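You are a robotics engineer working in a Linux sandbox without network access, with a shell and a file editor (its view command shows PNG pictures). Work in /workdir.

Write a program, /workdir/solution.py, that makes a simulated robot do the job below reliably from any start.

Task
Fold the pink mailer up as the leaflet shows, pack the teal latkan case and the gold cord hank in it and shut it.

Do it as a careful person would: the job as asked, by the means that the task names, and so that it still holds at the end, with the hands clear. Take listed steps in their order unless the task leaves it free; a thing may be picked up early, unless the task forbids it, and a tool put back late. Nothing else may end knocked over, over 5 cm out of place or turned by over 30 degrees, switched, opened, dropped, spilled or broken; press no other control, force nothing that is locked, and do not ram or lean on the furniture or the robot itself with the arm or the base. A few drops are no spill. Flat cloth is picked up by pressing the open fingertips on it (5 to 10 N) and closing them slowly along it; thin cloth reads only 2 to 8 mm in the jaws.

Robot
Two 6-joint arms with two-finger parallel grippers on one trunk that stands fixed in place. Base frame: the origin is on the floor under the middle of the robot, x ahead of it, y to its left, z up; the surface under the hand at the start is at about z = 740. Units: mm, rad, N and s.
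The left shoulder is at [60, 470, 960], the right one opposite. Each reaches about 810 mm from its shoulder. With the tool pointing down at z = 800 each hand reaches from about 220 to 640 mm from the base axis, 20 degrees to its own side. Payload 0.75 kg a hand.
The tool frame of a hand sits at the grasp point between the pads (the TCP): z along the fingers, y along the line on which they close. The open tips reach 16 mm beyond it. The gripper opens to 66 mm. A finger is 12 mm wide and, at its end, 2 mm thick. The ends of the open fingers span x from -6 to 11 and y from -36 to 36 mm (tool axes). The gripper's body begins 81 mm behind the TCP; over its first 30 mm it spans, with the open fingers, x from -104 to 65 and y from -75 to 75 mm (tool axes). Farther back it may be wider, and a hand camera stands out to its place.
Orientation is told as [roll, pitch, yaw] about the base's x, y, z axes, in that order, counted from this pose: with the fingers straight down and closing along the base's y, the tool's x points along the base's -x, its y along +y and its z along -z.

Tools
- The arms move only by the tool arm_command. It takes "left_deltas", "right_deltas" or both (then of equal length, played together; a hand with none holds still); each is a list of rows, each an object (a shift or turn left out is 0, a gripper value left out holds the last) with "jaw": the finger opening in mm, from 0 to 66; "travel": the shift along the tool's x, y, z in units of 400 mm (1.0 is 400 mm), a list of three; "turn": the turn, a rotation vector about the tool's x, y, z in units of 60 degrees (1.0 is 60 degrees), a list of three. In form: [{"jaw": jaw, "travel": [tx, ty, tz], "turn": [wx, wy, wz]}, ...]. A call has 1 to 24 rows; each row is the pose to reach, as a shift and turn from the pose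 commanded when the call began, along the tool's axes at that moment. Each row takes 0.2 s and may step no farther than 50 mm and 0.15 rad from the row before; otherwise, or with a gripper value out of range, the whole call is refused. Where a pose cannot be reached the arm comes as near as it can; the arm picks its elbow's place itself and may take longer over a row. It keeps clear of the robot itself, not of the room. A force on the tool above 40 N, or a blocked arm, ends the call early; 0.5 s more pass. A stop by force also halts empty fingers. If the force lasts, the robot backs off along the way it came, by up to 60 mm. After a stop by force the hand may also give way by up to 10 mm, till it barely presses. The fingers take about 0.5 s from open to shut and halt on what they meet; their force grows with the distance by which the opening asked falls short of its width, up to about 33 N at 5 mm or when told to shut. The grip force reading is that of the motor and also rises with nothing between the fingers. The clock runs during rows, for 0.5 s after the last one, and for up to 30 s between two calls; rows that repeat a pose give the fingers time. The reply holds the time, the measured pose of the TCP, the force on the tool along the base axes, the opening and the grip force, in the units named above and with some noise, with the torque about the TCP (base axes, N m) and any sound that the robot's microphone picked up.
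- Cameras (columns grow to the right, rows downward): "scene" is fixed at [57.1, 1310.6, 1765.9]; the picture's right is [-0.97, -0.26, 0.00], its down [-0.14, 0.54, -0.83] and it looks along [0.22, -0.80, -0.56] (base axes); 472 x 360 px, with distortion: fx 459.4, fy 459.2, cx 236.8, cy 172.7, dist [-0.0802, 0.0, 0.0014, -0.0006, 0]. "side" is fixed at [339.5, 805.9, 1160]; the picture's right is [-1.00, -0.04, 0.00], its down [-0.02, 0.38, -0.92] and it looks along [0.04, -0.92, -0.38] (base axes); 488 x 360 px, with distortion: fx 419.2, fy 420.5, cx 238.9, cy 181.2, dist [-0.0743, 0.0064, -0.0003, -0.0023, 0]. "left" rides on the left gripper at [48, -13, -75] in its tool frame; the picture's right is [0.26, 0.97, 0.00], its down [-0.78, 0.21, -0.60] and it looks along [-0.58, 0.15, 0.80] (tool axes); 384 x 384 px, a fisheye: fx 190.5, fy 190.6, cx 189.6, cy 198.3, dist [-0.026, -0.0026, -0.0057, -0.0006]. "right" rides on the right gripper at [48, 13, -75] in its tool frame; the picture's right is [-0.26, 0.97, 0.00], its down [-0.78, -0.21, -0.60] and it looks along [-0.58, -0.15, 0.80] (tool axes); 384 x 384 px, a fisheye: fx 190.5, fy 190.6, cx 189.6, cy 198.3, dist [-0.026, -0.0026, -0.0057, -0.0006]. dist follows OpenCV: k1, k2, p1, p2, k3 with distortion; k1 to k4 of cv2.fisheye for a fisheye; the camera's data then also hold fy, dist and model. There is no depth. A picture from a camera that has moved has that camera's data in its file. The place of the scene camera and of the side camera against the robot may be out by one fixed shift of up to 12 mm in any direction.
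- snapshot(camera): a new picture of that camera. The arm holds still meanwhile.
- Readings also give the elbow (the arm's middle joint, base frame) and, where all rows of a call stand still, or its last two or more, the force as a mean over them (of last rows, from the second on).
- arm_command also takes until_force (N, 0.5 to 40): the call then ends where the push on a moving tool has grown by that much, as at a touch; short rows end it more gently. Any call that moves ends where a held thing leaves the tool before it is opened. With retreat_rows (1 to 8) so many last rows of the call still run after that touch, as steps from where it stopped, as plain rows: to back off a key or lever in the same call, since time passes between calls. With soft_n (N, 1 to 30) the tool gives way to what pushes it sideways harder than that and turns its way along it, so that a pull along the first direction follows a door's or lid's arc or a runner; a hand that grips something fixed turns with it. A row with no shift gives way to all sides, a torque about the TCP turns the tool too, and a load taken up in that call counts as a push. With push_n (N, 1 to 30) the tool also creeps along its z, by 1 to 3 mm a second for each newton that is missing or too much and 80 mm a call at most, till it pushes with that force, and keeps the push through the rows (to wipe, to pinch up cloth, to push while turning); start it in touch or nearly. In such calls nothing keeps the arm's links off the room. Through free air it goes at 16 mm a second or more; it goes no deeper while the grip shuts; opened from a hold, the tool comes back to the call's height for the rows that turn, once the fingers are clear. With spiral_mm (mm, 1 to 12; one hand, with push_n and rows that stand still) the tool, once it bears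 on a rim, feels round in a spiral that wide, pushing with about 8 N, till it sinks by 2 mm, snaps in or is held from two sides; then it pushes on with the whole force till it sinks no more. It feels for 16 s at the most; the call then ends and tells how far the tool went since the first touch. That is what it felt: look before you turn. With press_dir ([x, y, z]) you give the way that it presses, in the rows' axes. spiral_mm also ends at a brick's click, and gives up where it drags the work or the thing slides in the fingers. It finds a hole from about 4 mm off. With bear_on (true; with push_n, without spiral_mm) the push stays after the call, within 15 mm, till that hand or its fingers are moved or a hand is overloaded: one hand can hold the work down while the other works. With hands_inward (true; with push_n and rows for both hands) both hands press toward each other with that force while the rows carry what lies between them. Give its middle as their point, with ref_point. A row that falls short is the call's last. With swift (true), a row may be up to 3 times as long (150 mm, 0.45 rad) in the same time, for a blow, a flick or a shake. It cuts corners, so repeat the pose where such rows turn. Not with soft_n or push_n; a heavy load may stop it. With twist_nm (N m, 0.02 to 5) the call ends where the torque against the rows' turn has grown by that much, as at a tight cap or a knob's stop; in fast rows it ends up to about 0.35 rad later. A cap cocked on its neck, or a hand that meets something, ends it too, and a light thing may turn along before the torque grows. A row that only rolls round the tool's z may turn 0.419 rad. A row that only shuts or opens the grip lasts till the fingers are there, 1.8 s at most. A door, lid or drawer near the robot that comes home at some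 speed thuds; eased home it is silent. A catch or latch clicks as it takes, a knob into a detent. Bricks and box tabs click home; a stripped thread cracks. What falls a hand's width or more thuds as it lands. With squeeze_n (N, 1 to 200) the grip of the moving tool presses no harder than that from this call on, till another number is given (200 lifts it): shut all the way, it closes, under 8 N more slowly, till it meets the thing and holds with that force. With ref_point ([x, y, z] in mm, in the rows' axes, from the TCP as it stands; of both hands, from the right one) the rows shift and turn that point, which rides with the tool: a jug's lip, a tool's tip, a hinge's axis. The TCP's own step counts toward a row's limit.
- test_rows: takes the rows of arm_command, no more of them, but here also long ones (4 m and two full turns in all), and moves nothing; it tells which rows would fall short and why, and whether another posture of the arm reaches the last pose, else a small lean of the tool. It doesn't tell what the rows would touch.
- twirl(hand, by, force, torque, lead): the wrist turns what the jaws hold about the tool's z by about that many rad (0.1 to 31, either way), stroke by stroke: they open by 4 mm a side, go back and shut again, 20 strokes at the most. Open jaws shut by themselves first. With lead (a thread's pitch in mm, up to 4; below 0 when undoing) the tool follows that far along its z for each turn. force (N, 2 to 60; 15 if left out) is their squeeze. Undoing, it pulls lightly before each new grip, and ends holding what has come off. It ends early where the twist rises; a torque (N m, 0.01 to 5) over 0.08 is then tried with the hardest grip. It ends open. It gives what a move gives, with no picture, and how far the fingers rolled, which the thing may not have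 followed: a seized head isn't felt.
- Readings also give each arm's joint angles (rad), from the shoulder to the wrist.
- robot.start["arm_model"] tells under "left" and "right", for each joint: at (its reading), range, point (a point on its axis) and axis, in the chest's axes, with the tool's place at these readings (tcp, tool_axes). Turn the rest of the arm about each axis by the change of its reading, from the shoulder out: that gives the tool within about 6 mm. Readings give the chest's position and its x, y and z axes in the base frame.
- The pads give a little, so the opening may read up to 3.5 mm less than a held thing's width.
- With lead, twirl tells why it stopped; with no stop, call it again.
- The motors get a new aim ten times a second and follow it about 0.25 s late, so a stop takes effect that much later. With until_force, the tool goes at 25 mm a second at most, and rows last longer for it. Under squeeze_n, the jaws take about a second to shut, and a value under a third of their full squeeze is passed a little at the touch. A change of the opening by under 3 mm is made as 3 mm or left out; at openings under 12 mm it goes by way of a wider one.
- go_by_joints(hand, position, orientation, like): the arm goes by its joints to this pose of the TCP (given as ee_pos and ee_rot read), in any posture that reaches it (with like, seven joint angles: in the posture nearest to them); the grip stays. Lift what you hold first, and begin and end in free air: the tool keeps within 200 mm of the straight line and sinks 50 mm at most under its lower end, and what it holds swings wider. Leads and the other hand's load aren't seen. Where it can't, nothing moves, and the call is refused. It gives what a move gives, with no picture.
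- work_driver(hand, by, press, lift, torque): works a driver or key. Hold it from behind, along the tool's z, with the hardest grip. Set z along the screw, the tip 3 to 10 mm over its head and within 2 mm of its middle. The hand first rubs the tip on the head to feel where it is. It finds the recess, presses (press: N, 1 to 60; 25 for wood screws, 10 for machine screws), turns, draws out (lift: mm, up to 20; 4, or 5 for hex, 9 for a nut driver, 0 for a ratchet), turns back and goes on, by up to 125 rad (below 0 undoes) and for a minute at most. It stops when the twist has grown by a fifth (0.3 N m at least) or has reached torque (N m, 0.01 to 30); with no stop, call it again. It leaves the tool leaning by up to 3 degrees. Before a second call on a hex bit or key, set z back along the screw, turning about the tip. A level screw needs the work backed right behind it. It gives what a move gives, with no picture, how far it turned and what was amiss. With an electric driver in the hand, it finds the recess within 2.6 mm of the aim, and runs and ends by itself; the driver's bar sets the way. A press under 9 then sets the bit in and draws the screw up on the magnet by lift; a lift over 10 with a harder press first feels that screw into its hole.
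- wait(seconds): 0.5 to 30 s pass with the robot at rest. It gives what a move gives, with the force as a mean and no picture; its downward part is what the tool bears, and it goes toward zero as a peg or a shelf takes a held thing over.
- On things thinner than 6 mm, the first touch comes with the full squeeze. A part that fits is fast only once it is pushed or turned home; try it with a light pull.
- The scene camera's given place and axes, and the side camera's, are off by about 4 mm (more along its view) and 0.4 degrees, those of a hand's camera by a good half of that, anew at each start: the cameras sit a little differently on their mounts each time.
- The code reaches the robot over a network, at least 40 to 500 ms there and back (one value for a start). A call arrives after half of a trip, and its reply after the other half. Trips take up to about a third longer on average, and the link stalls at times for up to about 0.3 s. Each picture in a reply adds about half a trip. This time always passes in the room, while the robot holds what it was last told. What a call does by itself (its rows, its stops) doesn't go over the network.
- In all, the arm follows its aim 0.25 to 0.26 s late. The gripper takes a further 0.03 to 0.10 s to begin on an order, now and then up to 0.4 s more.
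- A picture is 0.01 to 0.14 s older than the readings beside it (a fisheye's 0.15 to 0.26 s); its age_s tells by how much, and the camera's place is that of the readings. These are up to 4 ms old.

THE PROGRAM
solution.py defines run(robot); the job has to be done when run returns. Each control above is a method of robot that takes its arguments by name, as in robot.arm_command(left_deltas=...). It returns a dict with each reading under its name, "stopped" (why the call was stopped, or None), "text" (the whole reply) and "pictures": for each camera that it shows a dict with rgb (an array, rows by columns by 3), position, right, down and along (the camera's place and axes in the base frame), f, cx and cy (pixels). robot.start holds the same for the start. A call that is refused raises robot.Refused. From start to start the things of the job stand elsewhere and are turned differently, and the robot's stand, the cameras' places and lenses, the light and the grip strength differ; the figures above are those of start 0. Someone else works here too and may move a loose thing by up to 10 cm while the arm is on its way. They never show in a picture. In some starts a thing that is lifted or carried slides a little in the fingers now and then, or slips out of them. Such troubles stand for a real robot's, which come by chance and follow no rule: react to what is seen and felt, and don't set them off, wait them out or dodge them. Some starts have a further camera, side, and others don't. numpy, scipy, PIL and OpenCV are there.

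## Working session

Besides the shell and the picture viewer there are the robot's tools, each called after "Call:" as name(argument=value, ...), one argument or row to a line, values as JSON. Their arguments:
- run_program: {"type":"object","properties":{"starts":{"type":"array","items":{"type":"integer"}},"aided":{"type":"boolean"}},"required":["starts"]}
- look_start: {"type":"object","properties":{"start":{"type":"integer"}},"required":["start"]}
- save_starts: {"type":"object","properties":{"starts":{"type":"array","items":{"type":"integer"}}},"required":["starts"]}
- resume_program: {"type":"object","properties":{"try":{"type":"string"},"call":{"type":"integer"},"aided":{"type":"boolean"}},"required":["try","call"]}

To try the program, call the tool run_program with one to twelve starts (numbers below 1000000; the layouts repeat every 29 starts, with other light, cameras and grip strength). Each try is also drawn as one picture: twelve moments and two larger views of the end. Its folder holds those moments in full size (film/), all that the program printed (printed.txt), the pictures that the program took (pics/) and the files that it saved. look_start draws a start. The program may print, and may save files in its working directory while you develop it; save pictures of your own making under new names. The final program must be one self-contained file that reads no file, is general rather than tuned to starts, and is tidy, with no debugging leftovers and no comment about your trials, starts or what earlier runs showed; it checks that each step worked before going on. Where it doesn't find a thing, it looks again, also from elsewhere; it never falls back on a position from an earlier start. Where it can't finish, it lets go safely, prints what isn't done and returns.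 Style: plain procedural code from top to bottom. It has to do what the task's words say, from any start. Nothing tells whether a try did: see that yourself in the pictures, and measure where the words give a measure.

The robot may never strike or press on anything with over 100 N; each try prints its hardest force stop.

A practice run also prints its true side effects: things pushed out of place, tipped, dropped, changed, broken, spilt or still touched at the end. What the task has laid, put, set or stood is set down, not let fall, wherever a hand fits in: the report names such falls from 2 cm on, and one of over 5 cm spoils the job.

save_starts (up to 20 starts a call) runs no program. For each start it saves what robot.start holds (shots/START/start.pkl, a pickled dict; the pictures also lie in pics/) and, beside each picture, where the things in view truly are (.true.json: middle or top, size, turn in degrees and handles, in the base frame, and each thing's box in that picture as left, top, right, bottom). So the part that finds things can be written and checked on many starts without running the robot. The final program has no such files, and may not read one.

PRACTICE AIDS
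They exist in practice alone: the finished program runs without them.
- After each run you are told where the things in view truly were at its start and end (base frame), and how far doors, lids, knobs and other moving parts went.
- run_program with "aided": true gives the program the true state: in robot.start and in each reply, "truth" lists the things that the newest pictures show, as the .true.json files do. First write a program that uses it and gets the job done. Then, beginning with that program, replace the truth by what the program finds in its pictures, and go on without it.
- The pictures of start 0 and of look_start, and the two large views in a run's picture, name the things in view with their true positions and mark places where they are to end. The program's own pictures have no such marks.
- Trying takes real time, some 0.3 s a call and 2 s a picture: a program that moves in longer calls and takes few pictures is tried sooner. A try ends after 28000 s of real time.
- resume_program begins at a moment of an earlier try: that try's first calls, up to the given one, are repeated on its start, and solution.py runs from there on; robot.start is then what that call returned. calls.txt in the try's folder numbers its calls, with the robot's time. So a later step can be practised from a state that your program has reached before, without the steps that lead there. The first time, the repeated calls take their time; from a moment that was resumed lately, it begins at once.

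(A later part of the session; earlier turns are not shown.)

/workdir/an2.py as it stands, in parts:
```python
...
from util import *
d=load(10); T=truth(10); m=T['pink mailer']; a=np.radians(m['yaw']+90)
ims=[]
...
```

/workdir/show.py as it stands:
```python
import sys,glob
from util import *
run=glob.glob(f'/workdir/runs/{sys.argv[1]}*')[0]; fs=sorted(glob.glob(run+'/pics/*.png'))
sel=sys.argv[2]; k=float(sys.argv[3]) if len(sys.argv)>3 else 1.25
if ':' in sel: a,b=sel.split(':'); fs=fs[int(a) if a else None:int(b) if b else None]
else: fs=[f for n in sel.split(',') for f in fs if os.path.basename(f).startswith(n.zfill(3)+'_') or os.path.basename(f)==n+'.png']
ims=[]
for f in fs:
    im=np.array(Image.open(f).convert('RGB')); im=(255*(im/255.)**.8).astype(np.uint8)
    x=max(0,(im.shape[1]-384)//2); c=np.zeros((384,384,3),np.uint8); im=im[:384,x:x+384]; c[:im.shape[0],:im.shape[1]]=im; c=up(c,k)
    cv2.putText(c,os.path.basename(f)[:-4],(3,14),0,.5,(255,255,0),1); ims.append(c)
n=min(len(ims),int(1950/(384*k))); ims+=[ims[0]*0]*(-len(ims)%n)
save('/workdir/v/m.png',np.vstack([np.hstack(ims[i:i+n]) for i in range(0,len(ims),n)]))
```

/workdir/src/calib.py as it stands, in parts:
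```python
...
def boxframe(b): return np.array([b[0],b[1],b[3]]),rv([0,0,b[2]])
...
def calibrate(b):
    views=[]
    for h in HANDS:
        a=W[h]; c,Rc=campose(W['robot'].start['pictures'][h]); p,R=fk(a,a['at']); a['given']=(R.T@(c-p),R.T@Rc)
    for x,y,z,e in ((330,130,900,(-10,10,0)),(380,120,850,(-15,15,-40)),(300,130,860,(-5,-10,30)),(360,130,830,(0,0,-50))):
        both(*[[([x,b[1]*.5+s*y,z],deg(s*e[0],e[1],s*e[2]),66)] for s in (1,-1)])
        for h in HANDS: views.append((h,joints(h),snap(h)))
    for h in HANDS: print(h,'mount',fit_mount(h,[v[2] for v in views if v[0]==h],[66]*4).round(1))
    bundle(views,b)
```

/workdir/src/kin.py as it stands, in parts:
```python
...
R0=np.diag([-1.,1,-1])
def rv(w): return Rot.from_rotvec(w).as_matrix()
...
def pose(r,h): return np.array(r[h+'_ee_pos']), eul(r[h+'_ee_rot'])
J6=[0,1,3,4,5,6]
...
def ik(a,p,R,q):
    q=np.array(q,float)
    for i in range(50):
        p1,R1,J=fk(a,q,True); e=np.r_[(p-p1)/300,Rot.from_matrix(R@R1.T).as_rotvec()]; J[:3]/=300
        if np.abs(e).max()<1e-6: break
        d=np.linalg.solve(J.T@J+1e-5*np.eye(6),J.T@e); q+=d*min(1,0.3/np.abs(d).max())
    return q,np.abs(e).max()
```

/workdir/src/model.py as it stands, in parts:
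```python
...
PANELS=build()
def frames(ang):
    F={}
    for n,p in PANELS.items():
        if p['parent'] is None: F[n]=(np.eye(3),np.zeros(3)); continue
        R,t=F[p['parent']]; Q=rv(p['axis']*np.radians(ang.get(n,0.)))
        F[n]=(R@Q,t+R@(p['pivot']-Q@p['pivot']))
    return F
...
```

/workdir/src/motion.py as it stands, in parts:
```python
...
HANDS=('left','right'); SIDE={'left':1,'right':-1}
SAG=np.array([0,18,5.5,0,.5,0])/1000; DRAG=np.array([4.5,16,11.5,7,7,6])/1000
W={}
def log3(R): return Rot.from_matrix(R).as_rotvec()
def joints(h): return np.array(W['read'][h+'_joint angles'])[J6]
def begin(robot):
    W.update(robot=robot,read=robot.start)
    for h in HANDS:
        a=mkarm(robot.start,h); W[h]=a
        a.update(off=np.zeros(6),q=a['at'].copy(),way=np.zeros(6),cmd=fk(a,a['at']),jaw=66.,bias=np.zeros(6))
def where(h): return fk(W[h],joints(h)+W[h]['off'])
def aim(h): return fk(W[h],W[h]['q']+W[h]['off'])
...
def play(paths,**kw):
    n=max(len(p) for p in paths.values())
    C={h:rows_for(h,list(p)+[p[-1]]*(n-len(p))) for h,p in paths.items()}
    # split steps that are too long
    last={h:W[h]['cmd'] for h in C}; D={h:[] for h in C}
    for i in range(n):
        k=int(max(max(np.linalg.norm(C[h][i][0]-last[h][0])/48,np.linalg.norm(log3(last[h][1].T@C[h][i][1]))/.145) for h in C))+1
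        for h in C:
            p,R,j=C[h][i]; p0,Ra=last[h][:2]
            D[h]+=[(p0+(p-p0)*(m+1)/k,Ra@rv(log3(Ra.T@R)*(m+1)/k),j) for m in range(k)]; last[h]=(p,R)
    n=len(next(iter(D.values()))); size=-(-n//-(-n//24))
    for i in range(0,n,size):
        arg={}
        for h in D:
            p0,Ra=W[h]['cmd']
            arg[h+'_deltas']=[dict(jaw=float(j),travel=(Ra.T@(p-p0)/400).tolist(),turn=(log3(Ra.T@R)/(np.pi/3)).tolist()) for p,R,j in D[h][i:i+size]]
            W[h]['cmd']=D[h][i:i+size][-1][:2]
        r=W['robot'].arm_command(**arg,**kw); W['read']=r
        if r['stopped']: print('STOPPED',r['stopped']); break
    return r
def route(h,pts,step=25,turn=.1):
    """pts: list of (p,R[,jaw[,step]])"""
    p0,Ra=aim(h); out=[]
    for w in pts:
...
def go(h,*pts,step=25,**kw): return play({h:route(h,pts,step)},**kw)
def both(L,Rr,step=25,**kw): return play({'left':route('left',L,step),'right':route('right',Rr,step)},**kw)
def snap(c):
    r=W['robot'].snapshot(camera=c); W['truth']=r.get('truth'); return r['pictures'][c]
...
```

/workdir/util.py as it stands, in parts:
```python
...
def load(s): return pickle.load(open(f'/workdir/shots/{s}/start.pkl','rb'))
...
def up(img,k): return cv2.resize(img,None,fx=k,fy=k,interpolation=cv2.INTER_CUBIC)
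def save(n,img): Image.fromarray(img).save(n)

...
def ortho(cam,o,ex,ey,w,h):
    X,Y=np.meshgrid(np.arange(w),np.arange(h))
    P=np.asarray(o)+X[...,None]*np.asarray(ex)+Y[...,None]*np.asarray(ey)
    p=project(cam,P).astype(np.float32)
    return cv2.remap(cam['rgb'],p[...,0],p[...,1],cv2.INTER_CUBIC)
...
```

```bash
cd /workdir
cat runs/012_start0/calls.txt | head -20; python3 - <<'E'
import pickle
W=pickle.load(open('/workdir/runs/012_start0/st/27.pkl','rb')); print(W['read']['text'][:3000])
E
```

```text
1 1.6 s go_by_joints
2 2.9 s go_by_joints
3 4.4 s arm_command
4 4.5 s snapshot
5 4.8 s snapshot
6 6.9 s arm_command
7 7.1 s snapshot
8 7.3 s snapshot
9 10.6 s arm_command
10 10.8 s snapshot
11 11.1 s snapshot
12 14.6 s arm_command
13 14.7 s snapshot
14 15.1 s snapshot
15 19.7 s arm_command
16 19.9 s snapshot
17 24.0 s arm_command
18 24.1 s snapshot
19 25.7 s arm_command
20 25.8 s snapshot
t: 43.5
left_ee_pos: [450.7, 35.5, 761.5]
left_ee_rot: [-0.159, -0.003, -0.278]
left_force: [-6.0, 13.2, 4.7]
left_moment: [0.21, -0.05, 0.03]
left_grip_width: 65.9
left_finger_force: 2.0
left_joint angles: [0.792, 1.025, 0.0, 0.909, 0.152, 1.133, 0.454]
left_elbow: [262.0, 265.9, 1065.0]
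right_ee_pos: [402.7, -139.6, 753.1]
right_ee_rot: [0.213, -0.019, -0.26]
right_force: [-5.1, -6.5, 17.6]
right_moment: [0.0, 0.2, 0.01]
right_grip_width: 0.0
right_finger_force: 22.5
right_joint angles: [0.724, 0.649, 0.0, 1.717, 0.183, 0.595, 0.84]
right_elbow: [230.7, -318.0, 1162.8]
left joints allow a turn about the tool's z of: [3.491, -2.618]
chest position: [-0.2, 0.2, 960.0]
chest axes: [[1.0, 0.0, 0.0004], [0.0, 1.0, -0.0001], [-0.0004, 0.0001, 1.0]]
```

```bash
cd /workdir && cat > an9.py <<'E'
from util import *
ims=[]
for k in (1,9,10,24,2,16,5,19,23,27,7,13):
    c=load(k)['pictures']['scene']; im=ortho(c,[850,550,740],[0,-2.4,0],[-2.4,0,0],460,330); im=(255*(im/255.)**.7).astype(np.uint8)
    for x in range(100,900,100):
        r=int((850-x)/2.4); im[r,::6]=(0,0,255); cv2.putText(im,str(x),(0,r),0,.35,(255,255,0),1)
    im[::6,int(550/2.4)]=(0,0,255); cv2.putText(im,str(k),(420,20),0,.6,(255,0,0),2); ims.append(im)
save('v/m.png',np.vstack([np.hstack(ims[i:i+4]) for i in (0,4,8)]))
E
python3 an9.py
```

```text
(no output)
```

View /workdir/v/m.png

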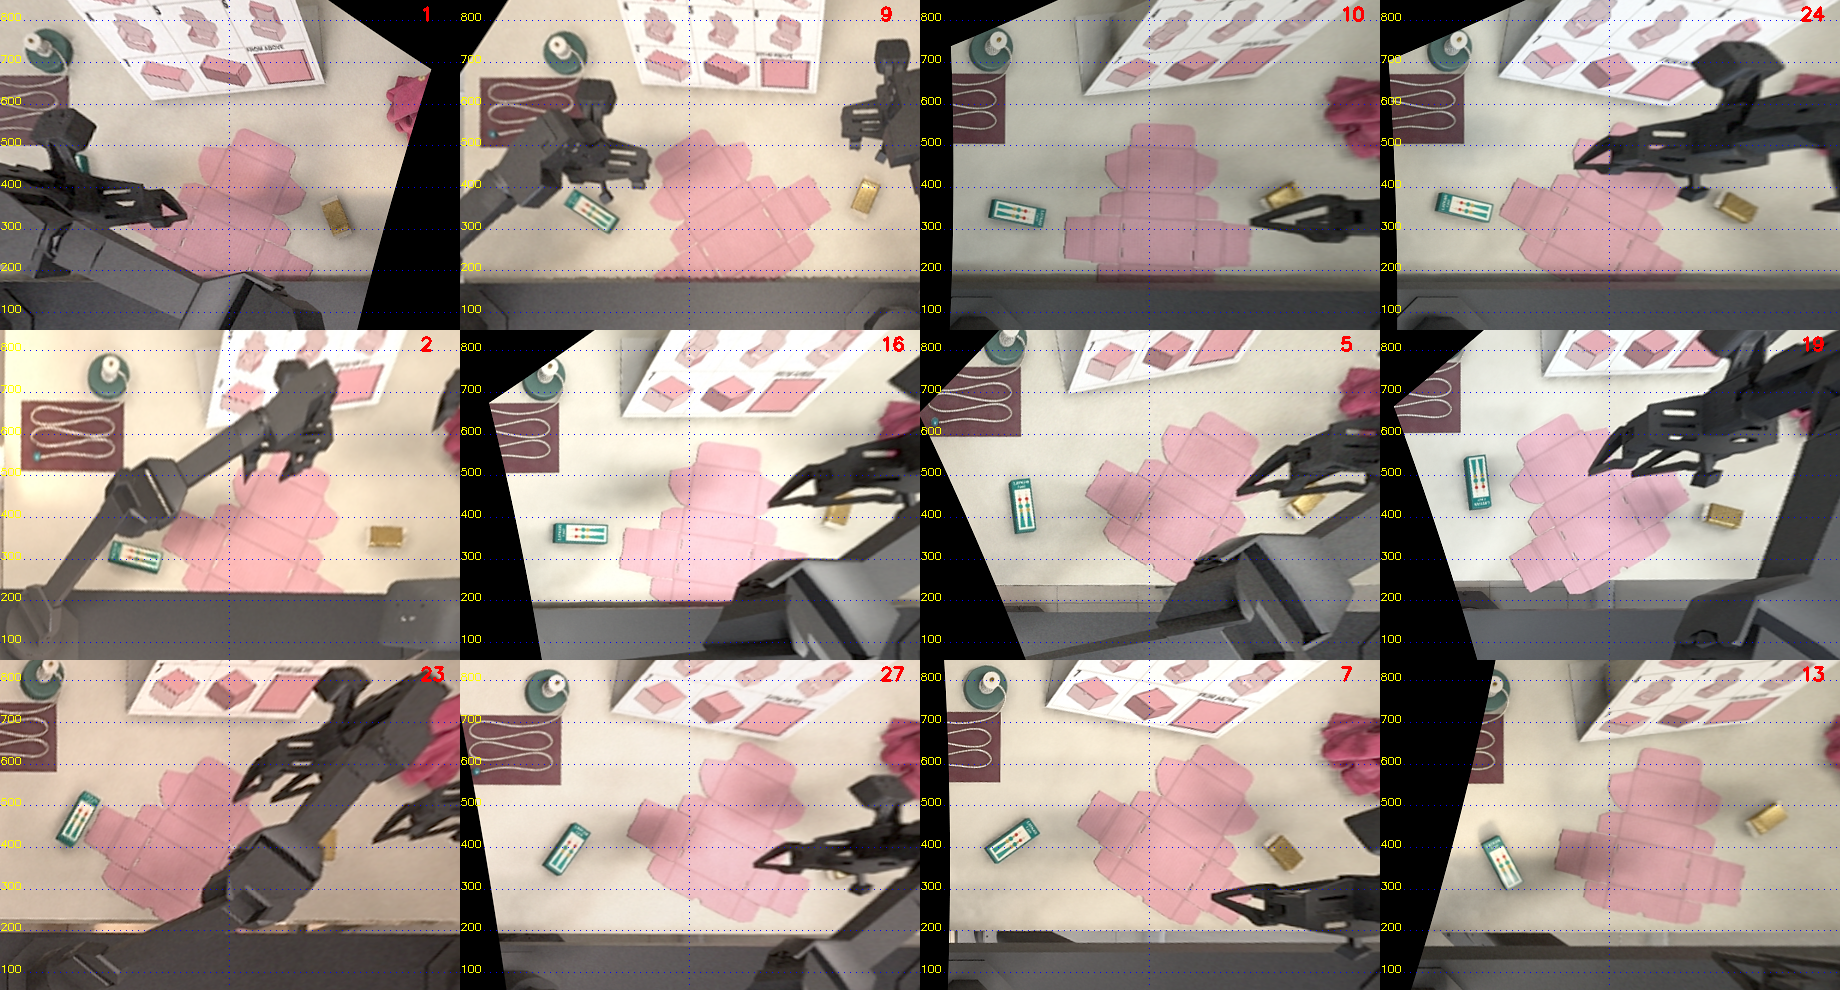

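```bash
cd /workdir
python3 - <<'E'
import re
s=open('src/motion.py').read()
s=s.replace("""        if r['stopped']: print('STOPPED',r['stopped']); break
""","""        if r['stopped']:
            print('STOPPED',r['stopped'])
            for h in D: W[h].update(cmd=pose(r,h),q=joints(h)+SAG)
            raise Stopped(r['stopped'])
""")
s=s.replace("def log3(R)","class Stopped(Exception): pass\ndef log3(R)")
s=s.replace("""    n=max(len(p) for p in paths.values())
""","""    n=max(len(p) for p in paths.values())
    if W.get('check'): CHECK[0](paths)
""").replace("W={}\n","W={}; CHECK=[None]\n")
open('src/motion.py','w').write(s)
E
cat > src/dev.py <<'E'
import pickle,os
from calib import *
np.set_printoptions(precision=1,suppress=True,linewidth=200)
SHORT={'front wall':'front','back wall':'back','lid':'lid','tuck flap':'tuck'}
for s,k in (('left','L'),('right','R')):
    for a,b in (('front ear','fear'),('back ear','bear'),('outer wall','outer'),('wall top','top'),('inner wall','inner'),('lid wing','wing')): SHORT[s+' '+a]=b+k
def tru(r=None):
    t=(r or W['read']).get('truth') or []; t=t['things'] if isinstance(t,dict) else t
    return {x['name']:x for x in t}
def tbox(r=None):
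    T=tru(r); m=T['pink mailer']; y=np.radians(m['yaw']+90); A=[];Bb=[]
    for n,p in (('left outer wall',(0,93.3)),('right outer wall',(0,-93.3)),('front wall',(-56.5,0)),('back wall',(56.5,0))):
        if 'pink mailer '+n in T: A.append(p);Bb.append(T['pink mailer '+n]['pivot'][:2])
    if len(A)==4:
        A=np.array(A);Bb=np.array(Bb); c=Bb.mean(0); Bb=Bb-c; y2=np.arctan2((A[:,0]*Bb[:,1]-A[:,1]*Bb[:,0]).sum(),(A*Bb).sum()); return np.r_[c,y2]
    return np.array([m['centre'][0],m['centre'][1],y])
def tang(r=None):
    W.setdefault('tang',{}).update({SHORT[n[12:]]:t['now'] for n,t in tru(r).items() if 'now' in t and n[12:] in SHORT}); return W['tang']
def tlocate():
    W['box'][:3]=tbox()+W['delta']
def B(u,v,z=0):
    o,R=boxframe(W['box']); return o+R@np.array([u,v,z-1.3])
def inbox(p):
    o,R=boxframe(W['box']); return R.T@(p-o)+[0,0,1.3]
def tip(f,jaw): return np.array([2.5,f*jaw/2,17.])
def T(s,u,v,z,lu=0,lv=0,spin=0,jaw=0,f=0,step=25):
    """tool pose of the hand on side s, given for the left side and mirrored"""
    R=boxframe(W['box'])[1]@rv(np.radians([-lv*s,lu,0]))@rv([0,0,np.radians(spin*s)])@R0
    return (B(u,v*s,z)-R@tip(f*s,jaw),R,jaw,step)
HAND={1:'left',-1:'right'}
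def mv(s,*pts,**kw): return go(HAND[s],*[T(s,*p) for p in pts],**kw)
def mv2(L,Rr=None,**kw): return both([T(1,*p) for p in L],[T(-1,*p) for p in (Rr or L)],**kw)
def rep(tag,*hs):
    mark(); r=W['read']; s=f'#{W["robot"].n} {tag}:'
    for sd,f in hs:
        h=HAND[sd]; p,R=where(h); j=r[h+'_grip_width']; s+=f' {h[0]} tip{inbox(p+R@tip(f*sd,j))} e{p-aim(h)[0]} F{np.array(r[h+"_force"])} j{j}'
    m=tru().get('pink mailer'); a=' '.join(f'{k}={v:.0f}' for k,v in sorted(tang().items()) if abs(v)>.7)
    if m: b=tbox(); s+=f' box({b[0]:.0f},{b[1]:.0f},{np.degrees(b[2]):.1f})'+(f' z{m["centre"][2]:.0f} tilt{m.get("tilt")}' if m.get('tilt') or m['centre'][2]>742.5 else '')
    print(s,a,W.pop('heard',''))
class Counted:
    def __init__(s,r,n): s.r=r; s.n=n; s.start=r.start; s.Refused=r.Refused
    def __getattr__(s,k):
        def f(**kw):
            r=getattr(s.r,k)(**kw); s.n+=1
            if 'left_ee_pos' in r: W['read']=r
            for l in r['text'].split('\n'):
                if any(w in l for w in ('sound','heard','short','click','thud','reach','near')): W['heard']=W.get('heard','')+f' [{s.n}: {l[:150]}]'
            W['last']=r; mark()
            return r
        return f
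def devbegin(robot): begin(Counted(robot,0)); W['check']=True
def resume(robot,run,n):
    import glob
    W.update(pickle.load(open(glob.glob(f'/workdir/runs/{run}*')[0]+f'/st/{n}.pkl','rb'))); W['robot']=Counted(robot,n); W['check']=True
def mark():
    os.makedirs('st',exist_ok=True); pickle.dump({k:v for k,v in W.items() if k not in('robot','last')},open(f'st/{W["robot"].n}.pkl','wb'))
def shot(*cams):
    for c in cams:
        cam=snap(c); os.makedirs('shots',exist_ok=True)
        pickle.dump(dict(cam=cam,name=c,q=joints(c) if c in HANDS else None,ang=dict(tang()),box=W['box'].copy(),tbox=tbox(),truth=tru(),W={k:W[k] for k in ('left','right','delta')},read=W['read']),open(f'shots/{W["robot"].n}.pkl','wb'))
# ---- clearance checker
def hand_boxes(jaw):
    Bx=[('rail',(-30,30),(-75,75),(-112,-81)),('d405',(-104,-30),(-24,24),(-135,-83)),('eye',(30,65),(-28,28),(-100,-66)),('motor',(-35,35),(-35,35),(-235,-112))]
    for s in (1,-1):
        for x,y,z in (((-27,32),(5,27),(-81,-45)),((-20,18),(3,23),(-45,-25))): Bx.append(('fing',x,tuple(sorted(s*(jaw/2+np.array(y)))),z))
    return [b[0] for b in Bx],np.array([b[1:] for b in Bx],float)
def cloud(Bx):
    P=[]
    for b in Bx:
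        g=np.stack(np.meshgrid(*[np.linspace(a,c,int((c-a)/18)+2) for a,c in b]),-1).reshape(-1,3); P.append(g)
    return np.vstack(P)
def bdist(P,Bx):
    d=np.abs(P[:,None]-Bx.mean(2))-(Bx[:,:,1]-Bx[:,:,0])/2
    return np.linalg.norm(np.maximum(d,0),axis=2)+np.minimum(d.max(2),0)
def panel_points():
    out={}
    for n,p in PANELS.items():
        Q=p['poly']; lo,hi=Q.min(0),Q.max(0); G=[(u,v,0) for u in np.arange(lo[0],hi[0],14) for v in np.arange(lo[1],hi[1],14) if cv2.pointPolygonTest(Q[:,:2].astype(np.float32),(u,v),False)>=0]
        out[n]=np.vstack([G]+[np.linspace(a,b,int(np.linalg.norm(b-a)/10)+2) for a,b in zip(Q,np.roll(Q,-1,0))])
    return out
PP=panel_points()
def check(paths):
    n=max(len(p) for p in paths.values()); worst={}; q={h:W[h]['q']+W[h]['off'] for h in HANDS}; jaw={h:W[h]['jaw'] for h in HANDS}
    PX=None
    if 'box' in W:
        F=frames({**tang(),**W.get('assume',{})}); o,RB=boxframe(W['box']); PX=np.vstack([o+(PP[k]@F[k][0].T+F[k][1])@RB.T for k in PP]); PN=[k for k in PP for _ in PP[k]]
    def note(k,d,i):
        if d<worst.get(k,(1e9,))[0]: worst[k]=(round(float(d),2 if 'q4' in k else None),i)
    for i in range(n):
        S={}
        for h in HANDS:
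            if h in paths:
                p,R,j=paths[h][min(i,len(paths[h])-1)]; jaw[h]=jaw[h] if j is None else j; q[h],e=ik(W[h],p,R,q[h]); note(h[0]+' q4',abs(q[h][4]),i)
            else: p,R=aim(h)
            S[h]=(p,R,*hand_boxes(jaw[h]))
        if i%2 and i<n-1: continue
        for h in paths:
            p,R,N,Bx=S[h]; C=p+cloud(Bx)@R.T; note(h[0]+' table',C[:,2].min()-740,i); note(h[0]+' platform',np.maximum(C[:,0]-180,C[:,2]-833).min(),i)
            p2,R2,N2,B2=S[HANDS[1-HANDS.index(h)]]; D=bdist((C-p2)@R2,B2); note('hands',D.min(),i)
            if PX is not None:
                D=bdist((PX-p)@R,Bx); a,b=np.unravel_index(D.argmin(),D.shape); note(f'{h[0]} {N[b]}-{PN[a]}',D.min(),i)
    bad={k:v for k,v in worst.items() if v[0]<(.3 if 'q4' in k else 12 if k=='hands' else 1 if 'fing' in k else 6)}
    if bad: print(f'   near at #{W["robot"].n+1} of {n} rows:',bad)
CHECK[0]=check
class Fake:
    """kinematic stand-in for dry runs"""
    Refused=Exception
    def __init__(s,start): s.start=start
    def arm_command(s,**kw):
        r=dict(W['read']); r['stopped']=None; r['text']=''
        for h in HANDS:
            q=np.zeros(7); q[J6]=W[h]['q']; r[h+'_joint angles']=q; r[h+'_grip_width']=W[h]['jaw']
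        return r
    def wait(s,**kw): return s.arm_command()
    def snapshot(s,camera): return dict(s.arm_command(),pictures={camera:None})
E
cat > dry.py <<'E'
import sys,os; sys.path.insert(0,'/workdir'); sys.path.insert(0,'/workdir/src')
os.makedirs('/tmp/dry',exist_ok=True); os.chdir('/tmp/dry')
import dev,solution
solution.run(dev.Fake(None))
E
cat > solution.py <<'E'
import sys; sys.path.insert(0,'/workdir/src')
from dev import *
def drag(goal,u=0,v=110):
    mv2([(u,v,40,0,15,0,0),(u,v,6,0,15,0,0),(u,v,-3,0,15,0,0,0,4)]); rep('press',(1,0),(-1,0))
    b0=W['box'].copy(); L=[];Rr=[]
    for t in np.linspace(0,1,12)[1:]:
        W['box'][:3]=b0[:3]+t*(np.array(goal)-b0[:3]); L.append(T(1,u,v,-3,0,15,0,0,0,15)); Rr.append(T(-1,u,v,-3,0,15,0,0,0,15))
    both(L,Rr); rep('dragged',(1,0),(-1,0))
    mv2([(u,v,40,0,15,0,0)]); tlocate(); rep('up')
def run(robot):
    resume(robot,'009',14); W['delta']=W['box'][:3]-tbox()
    drag([310,10,0])
    # back ears, both at once
    mv2([(84,151,30,0,12,0,66,1),(84,151,4,0,12,0,66,1),(84,151,-1,0,12,0,66,1,4),(84,134,-1,0,12,0,66,1,5)]); rep('push',(1,1),(-1,1))
    def P(r,a,lv=12): t=np.radians(a); return (84,90+r*np.cos(t),r*np.sin(t)+1.5,0,lv,0,66,1,6)
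    mv2([P(45,a) for a in range(4,49,4)]); rep('lifted',(1,1),(-1,1)); shot('left','side')
    mv2([P(40,a,12+(a-50)*.3) for a in range(55,100,5)]); rep('95',(1,1),(-1,1)); shot('side')
    mv2([P(40,a,25) for a in range(90,40,-10)]+[(84,140,70,0,20,0,66,1)]); rep('free')
E
python3 dry.py
```

```text
#15 press: l tip[ -0. 110.  -3.] e[0. 0. 0.] F[-3.9  3.5  1.1] j0 r tip[  -0. -110.   -3.] e[0. 0. 0.] F[-3.3 -4.2  0. ] j0 box(314,49,-1.0)  
#16 dragged: l tip[ -0. 110.  -3.] e[0. 0. 0.] F[-3.9  3.5  1.1] j0 r tip[  -0. -110.   -3.] e[0. 0. 0.] F[-3.3 -4.2  0. ] j0 box(314,49,-1.0)  
#17 up: box(314,49,-1.0)  
#18 push: l tip[ 84. 134.  -1.] e[0. 0. 0.] F[-3.9  3.5  1.1] j66 r tip[  84. -134.   -1.] e[0. 0. 0.] F[-3.3 -4.2  0. ] j66 box(314,49,-1.0)  
#19 lifted: l tip[ 84.  120.1  34.9] e[0. 0. 0.] F[-3.9  3.5  1.1] j66 r tip[  84.  -120.1   34.9] e[0. 0. 0.] F[-3.3 -4.2  0. ] j66 box(314,49,-1.0)  
#22 95: l tip[84.  86.5 41.3] e[0. 0. 0.] F[-3.9  3.5  1.1] j66 r tip[ 84.  -86.5  41.3] e[0. 0. 0.] F[-3.3 -4.2  0. ] j66 box(314,49,-1.0)  
#24 free: box(314,49,-1.0)  
```

Call:
resume_program(
  try="009_start18",
  call=14,
  aided=true,
)

```text
start 18: the program ran to its end; ended at 44 s after 10 calls; force stops 0; side effects: none; picture: runs/013_start18/film.png
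truly, at the start (base frame, mm): pink mailer middle [314.0, 49.0, 741.0], turned -91.0 degrees; teal latkan case middle [396.0, 345.0, 749.0], turned 25.0 degrees; pink mailer inside top [318.0, 49.0, 743.0], turned -91.0 degrees; gold cord hank middle [410.0, -287.0, 748.0], turned -156.0 degrees; pink mailer left back ear middle [404.0, 162.0, 741.0], turned to 0.0 degrees (shut 90.0, open 0.0); pink mailer left outer wall middle [317.0, 174.0, 741.0], turned to -0.0 degrees (shut 90.0, open 0.0); pink mailer left wall top middle [318.0, 209.0, 741.0], turned to 0.0 degrees (shut 90.0, open 0.0); pink mailer left inner wall middle [319.0, 243.0, 741.0], turned to 0.0 degrees (shut 90.0, open 0.0); pink mailer left lid wing middle [492.0, 150.0, 741.0], turned to 0.0 degrees (shut 90.0, open 0.0); pink mailer back wall middle [402.0, 47.0, 741.0], turned to -0.0 degrees (shut 90.0, open 0.0); pink mailer left front ear middle [231.0, 166.0, 741.0], turned to -0.0 degrees (shut 90.0, open 0.0); pink mailer lid middle [489.0, 45.0, 741.0], turned to -0.0 degrees (shut 90.0, open 0.0); pink mailer right outer wall middle [311.0, -76.0, 741.0], turned to -0.0 degrees (shut 90.0, open 0.0); pink mailer right wall top middle [310.0, -111.0, 741.0], turned to 0.0 degrees (shut 90.0, open 0.0); pink mailer right front ear middle [225.0, -64.0, 741.0], turned to -0.0 degrees (shut 90.0, open 0.0); pink mailer right inner wall middle [309.0, -145.0, 741.0], turned to 0.0 degrees (shut 90.0, open 0.0)
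truly, at the end (base frame, mm): pink mailer middle [328.0, 11.0, 742.0], turned -91.0 degrees; teal latkan case middle [396.0, 345.0, 749.0], turned 25.0 degrees; pink mailer inside top [332.0, 11.0, 743.0], turned -91.0 degrees; gold cord hank middle [410.0, -287.0, 748.0], turned -156.0 degrees; pink mailer left back ear middle [416.0, 116.0, 760.0], turned to 48.4 degrees (shut 90.0, open 0.0); pink mailer right back ear middle [413.0, -97.0, 760.0], turned to 48.1 degrees (shut 90.0, open 0.0); pink mailer right outer wall middle [326.0, -114.0, 742.0], turned to 0.0 degrees (shut 90.0, open 0.0); pink mailer left outer wall middle [330.0, 136.0, 742.0], turned to 0.0 degrees (shut 90.0, open 0.0); pink mailer right wall top middle [325.0, -149.0, 742.0], turned to 0.1 degrees (shut 90.0, open 0.0); pink mailer left wall top middle [330.0, 171.0, 742.0], turned to 0.1 degrees (shut 90.0, open 0.0); pink mailer left lid wing middle [504.0, 114.0, 742.0], turned to 0.1 degrees (shut 90.0, open 0.0); pink mailer right lid wing middle [501.0, -97.0, 742.0], turned to 0.1 degrees (shut 90.0, open 0.0); pink mailer right inner wall middle [325.0, -183.0, 742.0], turned to -0.0 degrees (shut 90.0, open 0.0); pink mailer left inner wall middle [331.0, 205.0, 742.0], turned to -0.0 degrees (shut 90.0, open 0.0); pink mailer back wall middle [416.0, 10.0, 741.0], turned to -0.0 degrees (shut 90.0, open 0.0); pink mailer lid middle [502.0, 9.0, 742.0], turned to 0.0 degrees (shut 90.0, open 0.0)
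truly, parts that move: pink mailer left back ear turns from 90 (shut) to 0 (open) degrees: 0 at the start, 0 to 93.8 on the way, 48.4 at the end; pink mailer left outer wall turns from 90 (shut) to 0 (open) degrees: -0 at the start, -0 to -0 on the way, 0 at the end; pink mailer left wall top turns from 90 (shut) to 0 (open) degrees: 0 at the start, 0 to 0.1 on the way, 0.1 at the end; pink mailer left inner wall turns from 90 (shut) to 0 (open) degrees: 0 at the start, 0 to 0 on the way, -0 at the end; pink mailer left lid wing turns from 90 (shut) to 0 (open) degrees: 0 at the start, 0 to 0.1 on the way, 0.1 at the end; pink mailer back wall turns from 90 (shut) to 0 (open) degrees: -0 at the start, -0 to -0 on the way, -0 at the end; pink mailer left front ear turns from 90 (shut) to 0 (open) degrees: -0 at the start, -0 to -0 on the way, 0 at the end; pink mailer lid turns from 90 (shut) to 0 (open) degrees: -0 at the start, -0 to -0 on the way, 0 at the end
#15 press: l tip[ -0.8 110.5   2.2] e[-0.7  0.6  5.1] F[-5.7  9.3 19.9] j0.0 r tip[  -3.2 -111.7    1.8] e[-3.1 -1.6  4.8] F[ -7.2 -13.1  18.4] j0.0 box(314,50,-1.5)  
#16 dragged: l tip[  4.7 110.2   2.4] e[4.5 0.3 5.4] F[-3.   8.7 11.7] j0.0 r tip[   2.7 -106.6    2.5] e[2.6 3.2 5.4] F[2.6 5.1 2.5] j0.0 box(324,12,-0.9)  
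#17 up: box(322,12,-0.6)  
#18 push: l tip[ 86.  140.7   0.9] e[2.4 6.4 1.4] F[-7.1 10.8 10.6] j66.0 r tip[  85.2 -139.2   -0. ] e[ 1.6 -4.9  0.5] F[ -7.3 -10.7   7.4] j66.0 box(322,12,-1.0)  
#19 lifted: l tip[ 87.9 131.2  30.7] e[ 4.3 10.5 -5. ] F[-1.8 10.   2.2] j66.0 r tip[  86.9 -130.8   30.3] e[  3.5 -10.1  -5.5] F[ -3.4 -10.5   1.9] j66.0 box(324,11,-1.0) bearL=35 bearR=35 
#22 95: l tip[92.  85.5 54.1] e[ 7.5 -0.2 13.1] F[ 4.3 -2.8  5.7] j65.4 r tip[ 91.3 -84.7  53.6] e[ 6.8  0.8 12.5] F[6.5 3.9 7.5] j65.1 box(329,12,-1.0) bearL=94 bearR=94 
#24 free: box(328,11,-1.0) bearL=48 bearR=48
```

```bash
cd /workdir
cat > src/fold.py <<'E'
from dev import *
def drag(goal,u=0,v=110,lv=15):
    mv2([(u,v,40,0,lv,0,0),(u,v,7,0,lv,0,0),(u,v,-.5,0,lv,0,0,0,4)]); rep('press',(1,0),(-1,0))
    b0=W['box'].copy(); L=[];Rr=[]
    for t in np.linspace(0,1,12)[1:]:
        W['box'][:3]=b0[:3]+t*(np.array(goal)-b0[:3]); L.append(T(1,u,v,-.5,0,lv,0,0,0,15)); Rr.append(T(-1,u,v,-.5,0,lv,0,0,0,15))
    both(L,Rr); rep('dragged',(1,0),(-1,0))
    mv2([(u,v,40,0,lv,0,0)]); tlocate(); rep('up')
def crease(u,v0,L,first,start,top):
    def P(r,a,lv,st=6,dz=1.5): t=np.radians(a); return (u,v0+r*np.cos(t),r*np.sin(t)+dz,0,lv,0,30,1,st)
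    mv2([P(L+10,0,12,25,top),P(L+10,0,12,25,5),P(L+10,0,12,4,-.5),P(L-6,0,12,5,-.5)]); rep('push',(1,1),(-1,1))
    mv2([P(L-5,a,12) for a in range(5,first+1,5)]); rep('lifted',(1,1),(-1,1))
    mv2([P(L+14,a,lv,12) for a,lv in zip(np.linspace(first-10,start,5),np.linspace(14,32,5))]); tlocate(); rep('free')
    r=.72*L
    mv2([P(r,a,32,8) for a in range(start,181,8)]+[P(r,180,32,8,2)]); rep('over',(1,1),(-1,1))
    mv2([P(r,a,32,12) for a in range(170,79,-15)]+[P(L+10,60,20,12),P(L+10,60,15,25,30)]); tlocate(); rep('free')
E
cat > solution.py <<'E'
import sys; sys.path.insert(0,'/workdir/src')
from fold import *
def run(robot):
    resume(robot,'009',14); W['delta']=W['box'][:3]-tbox()
    drag([305,10,0])
    crease(84,90,51,60,5,40); shot('left','side')
    crease(0,160,63,95,15,90); shot('left','side')
E
python3 dry.py | grep near
```

```text
(no output)
```

Call:
resume_program(
  try="009_start18",
  call=14,
  aided=true,
)

```text
start 18: the program ran to its end; ended at 78 s after 19 calls; force stops 0; side effects: none; picture: runs/014_start18/film.png
truly, at the start (base frame, mm): pink mailer middle [314.0, 49.0, 741.0], turned -91.0 degrees; teal latkan case middle [396.0, 345.0, 749.0], turned 25.0 degrees; pink mailer inside top [318.0, 49.0, 743.0], turned -91.0 degrees; gold cord hank middle [410.0, -287.0, 748.0], turned -156.0 degrees; pink mailer left back ear middle [404.0, 162.0, 741.0], turned to 0.0 degrees (shut 90.0, open 0.0); pink mailer left outer wall middle [317.0, 174.0, 741.0], turned to -0.0 degrees (shut 90.0, open 0.0); pink mailer left wall top middle [318.0, 209.0, 741.0], turned to 0.0 degrees (shut 90.0, open 0.0); pink mailer left inner wall middle [319.0, 243.0, 741.0], turned to 0.0 degrees (shut 90.0, open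 0.0); pink mailer left lid wing middle [492.0, 150.0, 741.0], turned to 0.0 degrees (shut 90.0, open 0.0); pink mailer back wall middle [402.0, 47.0, 741.0], turned to -0.0 degrees (shut 90.0, open 0.0); pink mailer left front ear middle [231.0, 166.0, 741.0], turned to -0.0 degrees (shut 90.0, open 0.0); pink mailer lid middle [489.0, 45.0, 741.0], turned to -0.0 degrees (shut 90.0, open 0.0); pink mailer right outer wall middle [311.0, -76.0, 741.0], turned to -0.0 degrees (shut 90.0, open 0.0); pink mailer right wall top middle [310.0, -111.0, 741.0], turned to 0.0 degrees (shut 90.0, open 0.0); pink mailer right front ear middle [225.0, -64.0, 741.0], turned to -0.0 degrees (shut 90.0, open 0.0); pink mailer right inner wall middle [309.0, -145.0, 741.0], turned to 0.0 degrees (shut 90.0, open 0.0)
truly, at the end (base frame, mm): pink mailer middle [332.0, 5.0, 742.0], turned -97.0 degrees; teal latkan case middle [396.0, 345.0, 749.0], turned 25.0 degrees; pink mailer inside top [336.0, 4.0, 743.0], turned -97.0 degrees; gold cord hank middle [410.0, -287.0, 748.0], turned -156.0 degrees; pink mailer right inner wall middle [308.0, -187.0, 748.0], turned to 10.5 degrees (shut 90.0, open 0.0); pink mailer left inner wall middle [355.0, 197.0, 745.0], turned to 7.1 degrees (shut 90.0, open 0.0); pink mailer left wall top middle [351.0, 163.0, 742.0], turned to -0.9 degrees (shut 90.0, open 0.0); pink mailer right wall top middle [312.0, -154.0, 742.0], turned to 1.0 degrees (shut 90.0, open 0.0); pink mailer left outer wall middle [347.0, 129.0, 742.0], turned to 0.1 degrees (shut 90.0, open 0.0); pink mailer right outer wall middle [316.0, -119.0, 742.0], turned to 0.0 degrees (shut 90.0, open 0.0); pink mailer left back ear middle [431.0, 104.0, 755.0], turned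 to 33.2 degrees (shut 90.0, open 0.0); pink mailer left front ear middle [260.0, 129.0, 742.0], turned to 1.0 degrees (shut 90.0, open 0.0); pink mailer right back ear middle [406.0, -103.0, 765.0], turned to 71.2 degrees (shut 90.0, open 0.0); pink mailer right front ear middle [232.0, -99.0, 742.0], turned to 0.5 degrees (shut 90.0, open 0.0); pink mailer left lid wing middle [518.0, 88.0, 742.0], turned to 1.1 degrees (shut 90.0, open 0.0); pink mailer front wall middle [245.0, 15.0, 742.0], turned to 0.0 degrees (shut 90.0, open 0.0)
truly, parts that move: pink mailer left back ear turns from 90 (shut) to 0 (open) degrees: 0 at the start, 0 to 64.9 on the way, 33.2 at the end; pink mailer left outer wall turns from 90 (shut) to 0 (open) degrees: -0 at the start, -0 to 0.6 on the way, 0.1 at the end; pink mailer left wall top turns from 90 (shut) to 0 (open) degrees: 0 at the start, -1 to 0 on the way, -0.9 at the end; pink mailer left inner wall turns from 90 (shut) to 0 (open) degrees: 0 at the start, 0 to 7.1 on the way, 7.1 at the end; pink mailer left lid wing turns from 90 (shut) to 0 (open) degrees: 0 at the start, 0 to 1.1 on the way, 1.1 at the end; pink mailer back wall turns from 90 (shut) to 0 (open) degrees: -0 at the start, -0.1 to -0 on the way, -0 at the end; pink mailer left front ear turns from 90 (shut) to 0 (open) degrees: -0 at the start, -0 to 1 on the way, 1 at the end; pink mailer lid turns from 90 (shut) to 0 (open) degrees: -0 at the start, -0 to -0 on the way, 0 at the end
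#15 press: l tip[ -0.6 109.7   2.9] e[-0.6 -0.1  3.4] F[-2.1  5.2 12.3] j0.0 r tip[  -4.  -111.9    2.2] e[-3.9 -1.8  2.7] F[-4.1 -9.1 13. ] j0.0 box(314,50,-1.5)  
#16 dragged: l tip[  3.8 109.9   3. ] e[ 3.6 -0.1  3.5] F[-2.8  7.7  8.7] j0.0 r tip[   2.2 -108.7    1.8] e[2.1 1.1 2.2] F[2.9 4.4 0.7] j0.0 box(318,12,-0.8)  
#17 up: box(317,12,-0.6)  
#18 push: l tip[ 86.2 141.    1.1] e[2.3 5.4 1.6] F[-7.2 10.5 10.5] j30.9 r tip[  84.5 -139.4   -0.1] e[ 0.7 -3.8  0.3] F[-6.7 -9.1  6.5] j30.9 box(317,12,-1.0)  
#19 lifted: l tip[ 88.3 125.6  37.9] e[ 4.5 11.4 -3.6] F[-4.6 14.   8.6] j31.5 r tip[  87.4 -122.5   39.5] e[ 3.5 -8.3 -2. ] F[ -6.4 -12.8   8.5] j31.5 box(320,11,-1.0) bearL=45 bearR=49 
#20 free: box(318,11,-1.0) bearL=19 bearR=21 
#22 over: l tip[85.6 52.   1.5] e[ 1.5 -1.3 -0.5] F[-2.5  2.7  2. ] j30.0 r tip[ 84.7 -50.9   4. ] e[0.7 2.3 2.1] F[-3.6 -5.   5.4] j30.0 box(314,-49,-4.0) bearL=34 bearR=72 
   near at #23 of 12 rows: {'r fing-bearR': (-1, 0)}
#23 free: box(313,-50,-4.0) bearL=34 bearR=72 
#26 push: l tip[ -0.1 219.4  -0.1] e[0.  1.9 0.4] F[-2.   6.9  7.2] j30.6 r tip[   1.1 -228.1   -0.4] e[ 0.7 -9.5  0.2] F[ -6.1 -21.   13.5] j32.7 box(314,-56,-3.0) bearL=33 bearR=72 
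#27 lifted: l tip[ -0.3 155.9  59.1] e[-0.4  0.9 -0.2] F[-3.6  4.6  0.1] j30.0 r tip[   0.2 -154.6   59.8] e[0.3 0.4 0.4] F[-3.  -2.5 -0.2] j30.0 box(328,-6,-6.5) bearL=33 bearR=71 fearL=1 innerL=7 innerR=11 topL=-1 topR=2 
#28 free: box(327,-7,-6.0) bearL=33 bearR=71 fearL=1 innerL=7 innerR=11 topL=-1 topR=2 wingL=1 
#30 over: l tip[  2.6 112.5   3.4] e[ 2.2 -2.3  1.4] F[-2.4  2.9  4.9] j30.0 r tip[   0.7 -112.2    3.2] e[0.8 2.3 1.2] F[-1.9 -3.8  4.3] j30.0 box(332,4,-6.9) bearL=33 bearR=71 fearL=1 innerL=7 innerR=10 topL=-1 topR=1 wingL=1 
#31 free: box(332,5,-7.0) bearL=33 bearR=71 fearL=1 innerL=7 innerR=10 topL=-1 topR=1 wingL=1
```

```bash
cd /workdir
cat > film.py <<'E'
import sys,glob
from util import *
run=glob.glob(f'/workdir/runs/{sys.argv[1]}*')[0]; fs=sorted(glob.glob(run+'/film/*.png')); ims=[]
sel=[int(x) for x in sys.argv[2].split(',')] if len(sys.argv)>2 else range(len(fs))
for i in sel:
    f=fs[i]; im=np.array(Image.open(f).convert('RGB')); h,w=im.shape[:2]; im=up(im[int(h*.25):int(h*.72),int(w*.3):int(w*.72)],480/(w*.42)); im=(255*(im/255.)**.8).astype(np.uint8)
    cv2.putText(im,os.path.basename(f)[:-4],(3,14),0,.5,(255,255,0),1); ims.append(im)
n=min(4,len(ims)); ims+=[ims[0]*0]*(-len(ims)%n)
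save('/workdir/v/m.png',np.vstack([np.hstack(ims[i:i+n]) for i in range(0,len(ims),n)]))
E
cat runs/014_start18/calls.txt | tail -8; ls runs/014_start18/film; python3 show.py 014 -4: 1.25
```

```text
26 55.4 s arm_command
27 60.5 s arm_command
28 64.2 s arm_command
29 68.5 s arm_command
30 72.4 s arm_command
31 76.2 s arm_command
32 76.7 s snapshot
33 77.4 s snapshot
00_19s.png
01_27s.png
02_36s.png
03_36s.png
04_43s.png
05_50s.png
06_55s.png
07_60s.png
08_69s.png
09_69s.png
10_76s.png
11_78s.png
```

View /workdir/v/m.png

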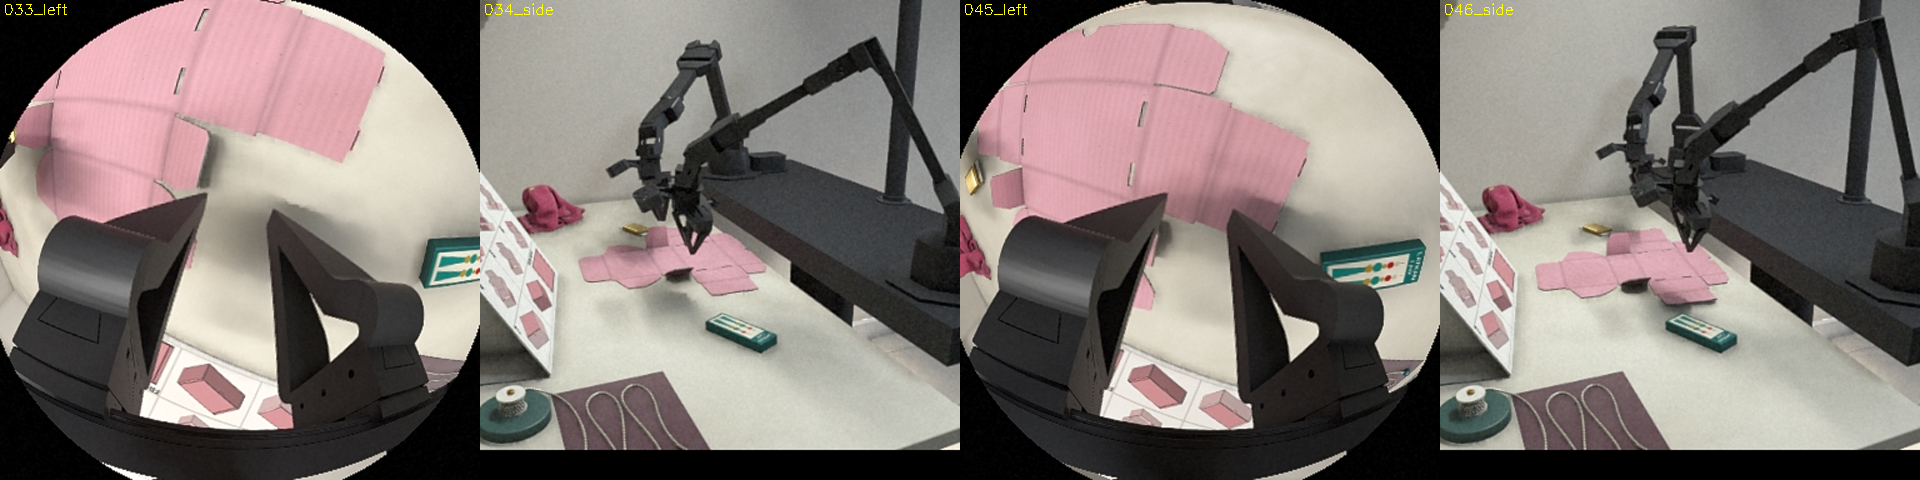

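```bash
cd /workdir && cat > src/fold.py <<'E'
from dev import *
def cs(a): return np.array([np.cos(np.radians(a)),np.sin(np.radians(a))])
def drag(goal,u=0,v=110,lv=15):
    mv2([(u,v,90,0,lv,0,0),(u,v,7,0,lv,0,0),(u,v,-.5,0,lv,0,0,0,4)])
    b0=W['box'].copy(); L=[];Rr=[]
    for t in np.linspace(0,1,12)[1:]:
        W['box'][:3]=b0[:3]+t*(np.array(goal)-b0[:3]); L.append(T(1,u,v,-.5,0,lv,0,0,0,15)); Rr.append(T(-1,u,v,-.5,0,lv,0,0,0,15))
    both(L,Rr)
    mv2([(u,v,90,0,lv,0,0)]); tlocate(); rep('dragged')
def hold(s,u,v,lu=0,lv=20,spin=0,press=5):
    mv(s,(u,v,100,lu,lv,spin,0),(u,v,9,lu,lv,spin,0),(u,v,2.8-press,lu,lv,spin,0,0,4)); W['held']=(u,v,100,lu,lv,spin,0)
def unhold(s): mv(s,W['held'],(0,150,110,0,15,0,0))
def crease(s,u,v,out,L,first,last,jaw=30,lean=28):
    """flap of length L hinged at (u,v); out: 0 to the side, 90 to the front"""
    c,n=cs(out)
    def P(xz,lv=12,st=6): return (u-n*xz[0],v+c*xz[0],xz[1]+1.4,-n*lv,c*lv,out,jaw,1,st)
    mv(s,P((L+10,100),12,25),P((L+10,6),12,25),P((L+10,-1.5),12,4),P((L-7,-1.5),12,5)); rep('push',(s,1),(-s,0))
    mv(s,*[P((L-7+min(a/10,2))*cs(a)) for a in range(4,first+1,4)]); rep('lifted',(s,1))
    mv(s,*[P((L+14)*cs(a),12,12) for a in np.linspace(first-10,8,5)]); tlocate(); rep('free'); shot(HAND[s])
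    d=.28*L; path=[]
    for a in range(8,last+1,4):
        xz=L*cs(a)-d*cs(max(a,72)); path.append(P((xz[0],max(xz[1],1) if a<90 else xz[1]),np.interp(a,[72,150],[12,lean]),8))
    mv(s,*path[::2],path[-1]); rep('over',(s,1),(-s,0))
    mv(s,*[p[:-1]+(14,) for p in path[:14:-4]],P((L+14)*cs(55),12,14),P((L,100),12,25)); tlocate(); rep('free'); shot(HAND[s])
def park(s): mv(s,(0,150,110,0,15,0,0))
E
cat > solution.py <<'E'
import sys; sys.path.insert(0,'/workdir/src')
from fold import *
def run(robot):
    resume(robot,'009',14); W['delta']=W['box'][:3]-tbox()
    drag([300,10,0])
    for s in (1,-1):
        park(s); hold(-s,35,55); crease(s,84,90,0,51,56,184)
        mv(-s,W['held']); hold(-s,0,-25); crease(s,0,160,0,63,80,180); unhold(-s)
E
python3 dry.py | grep near
```

```text
(no output)
```

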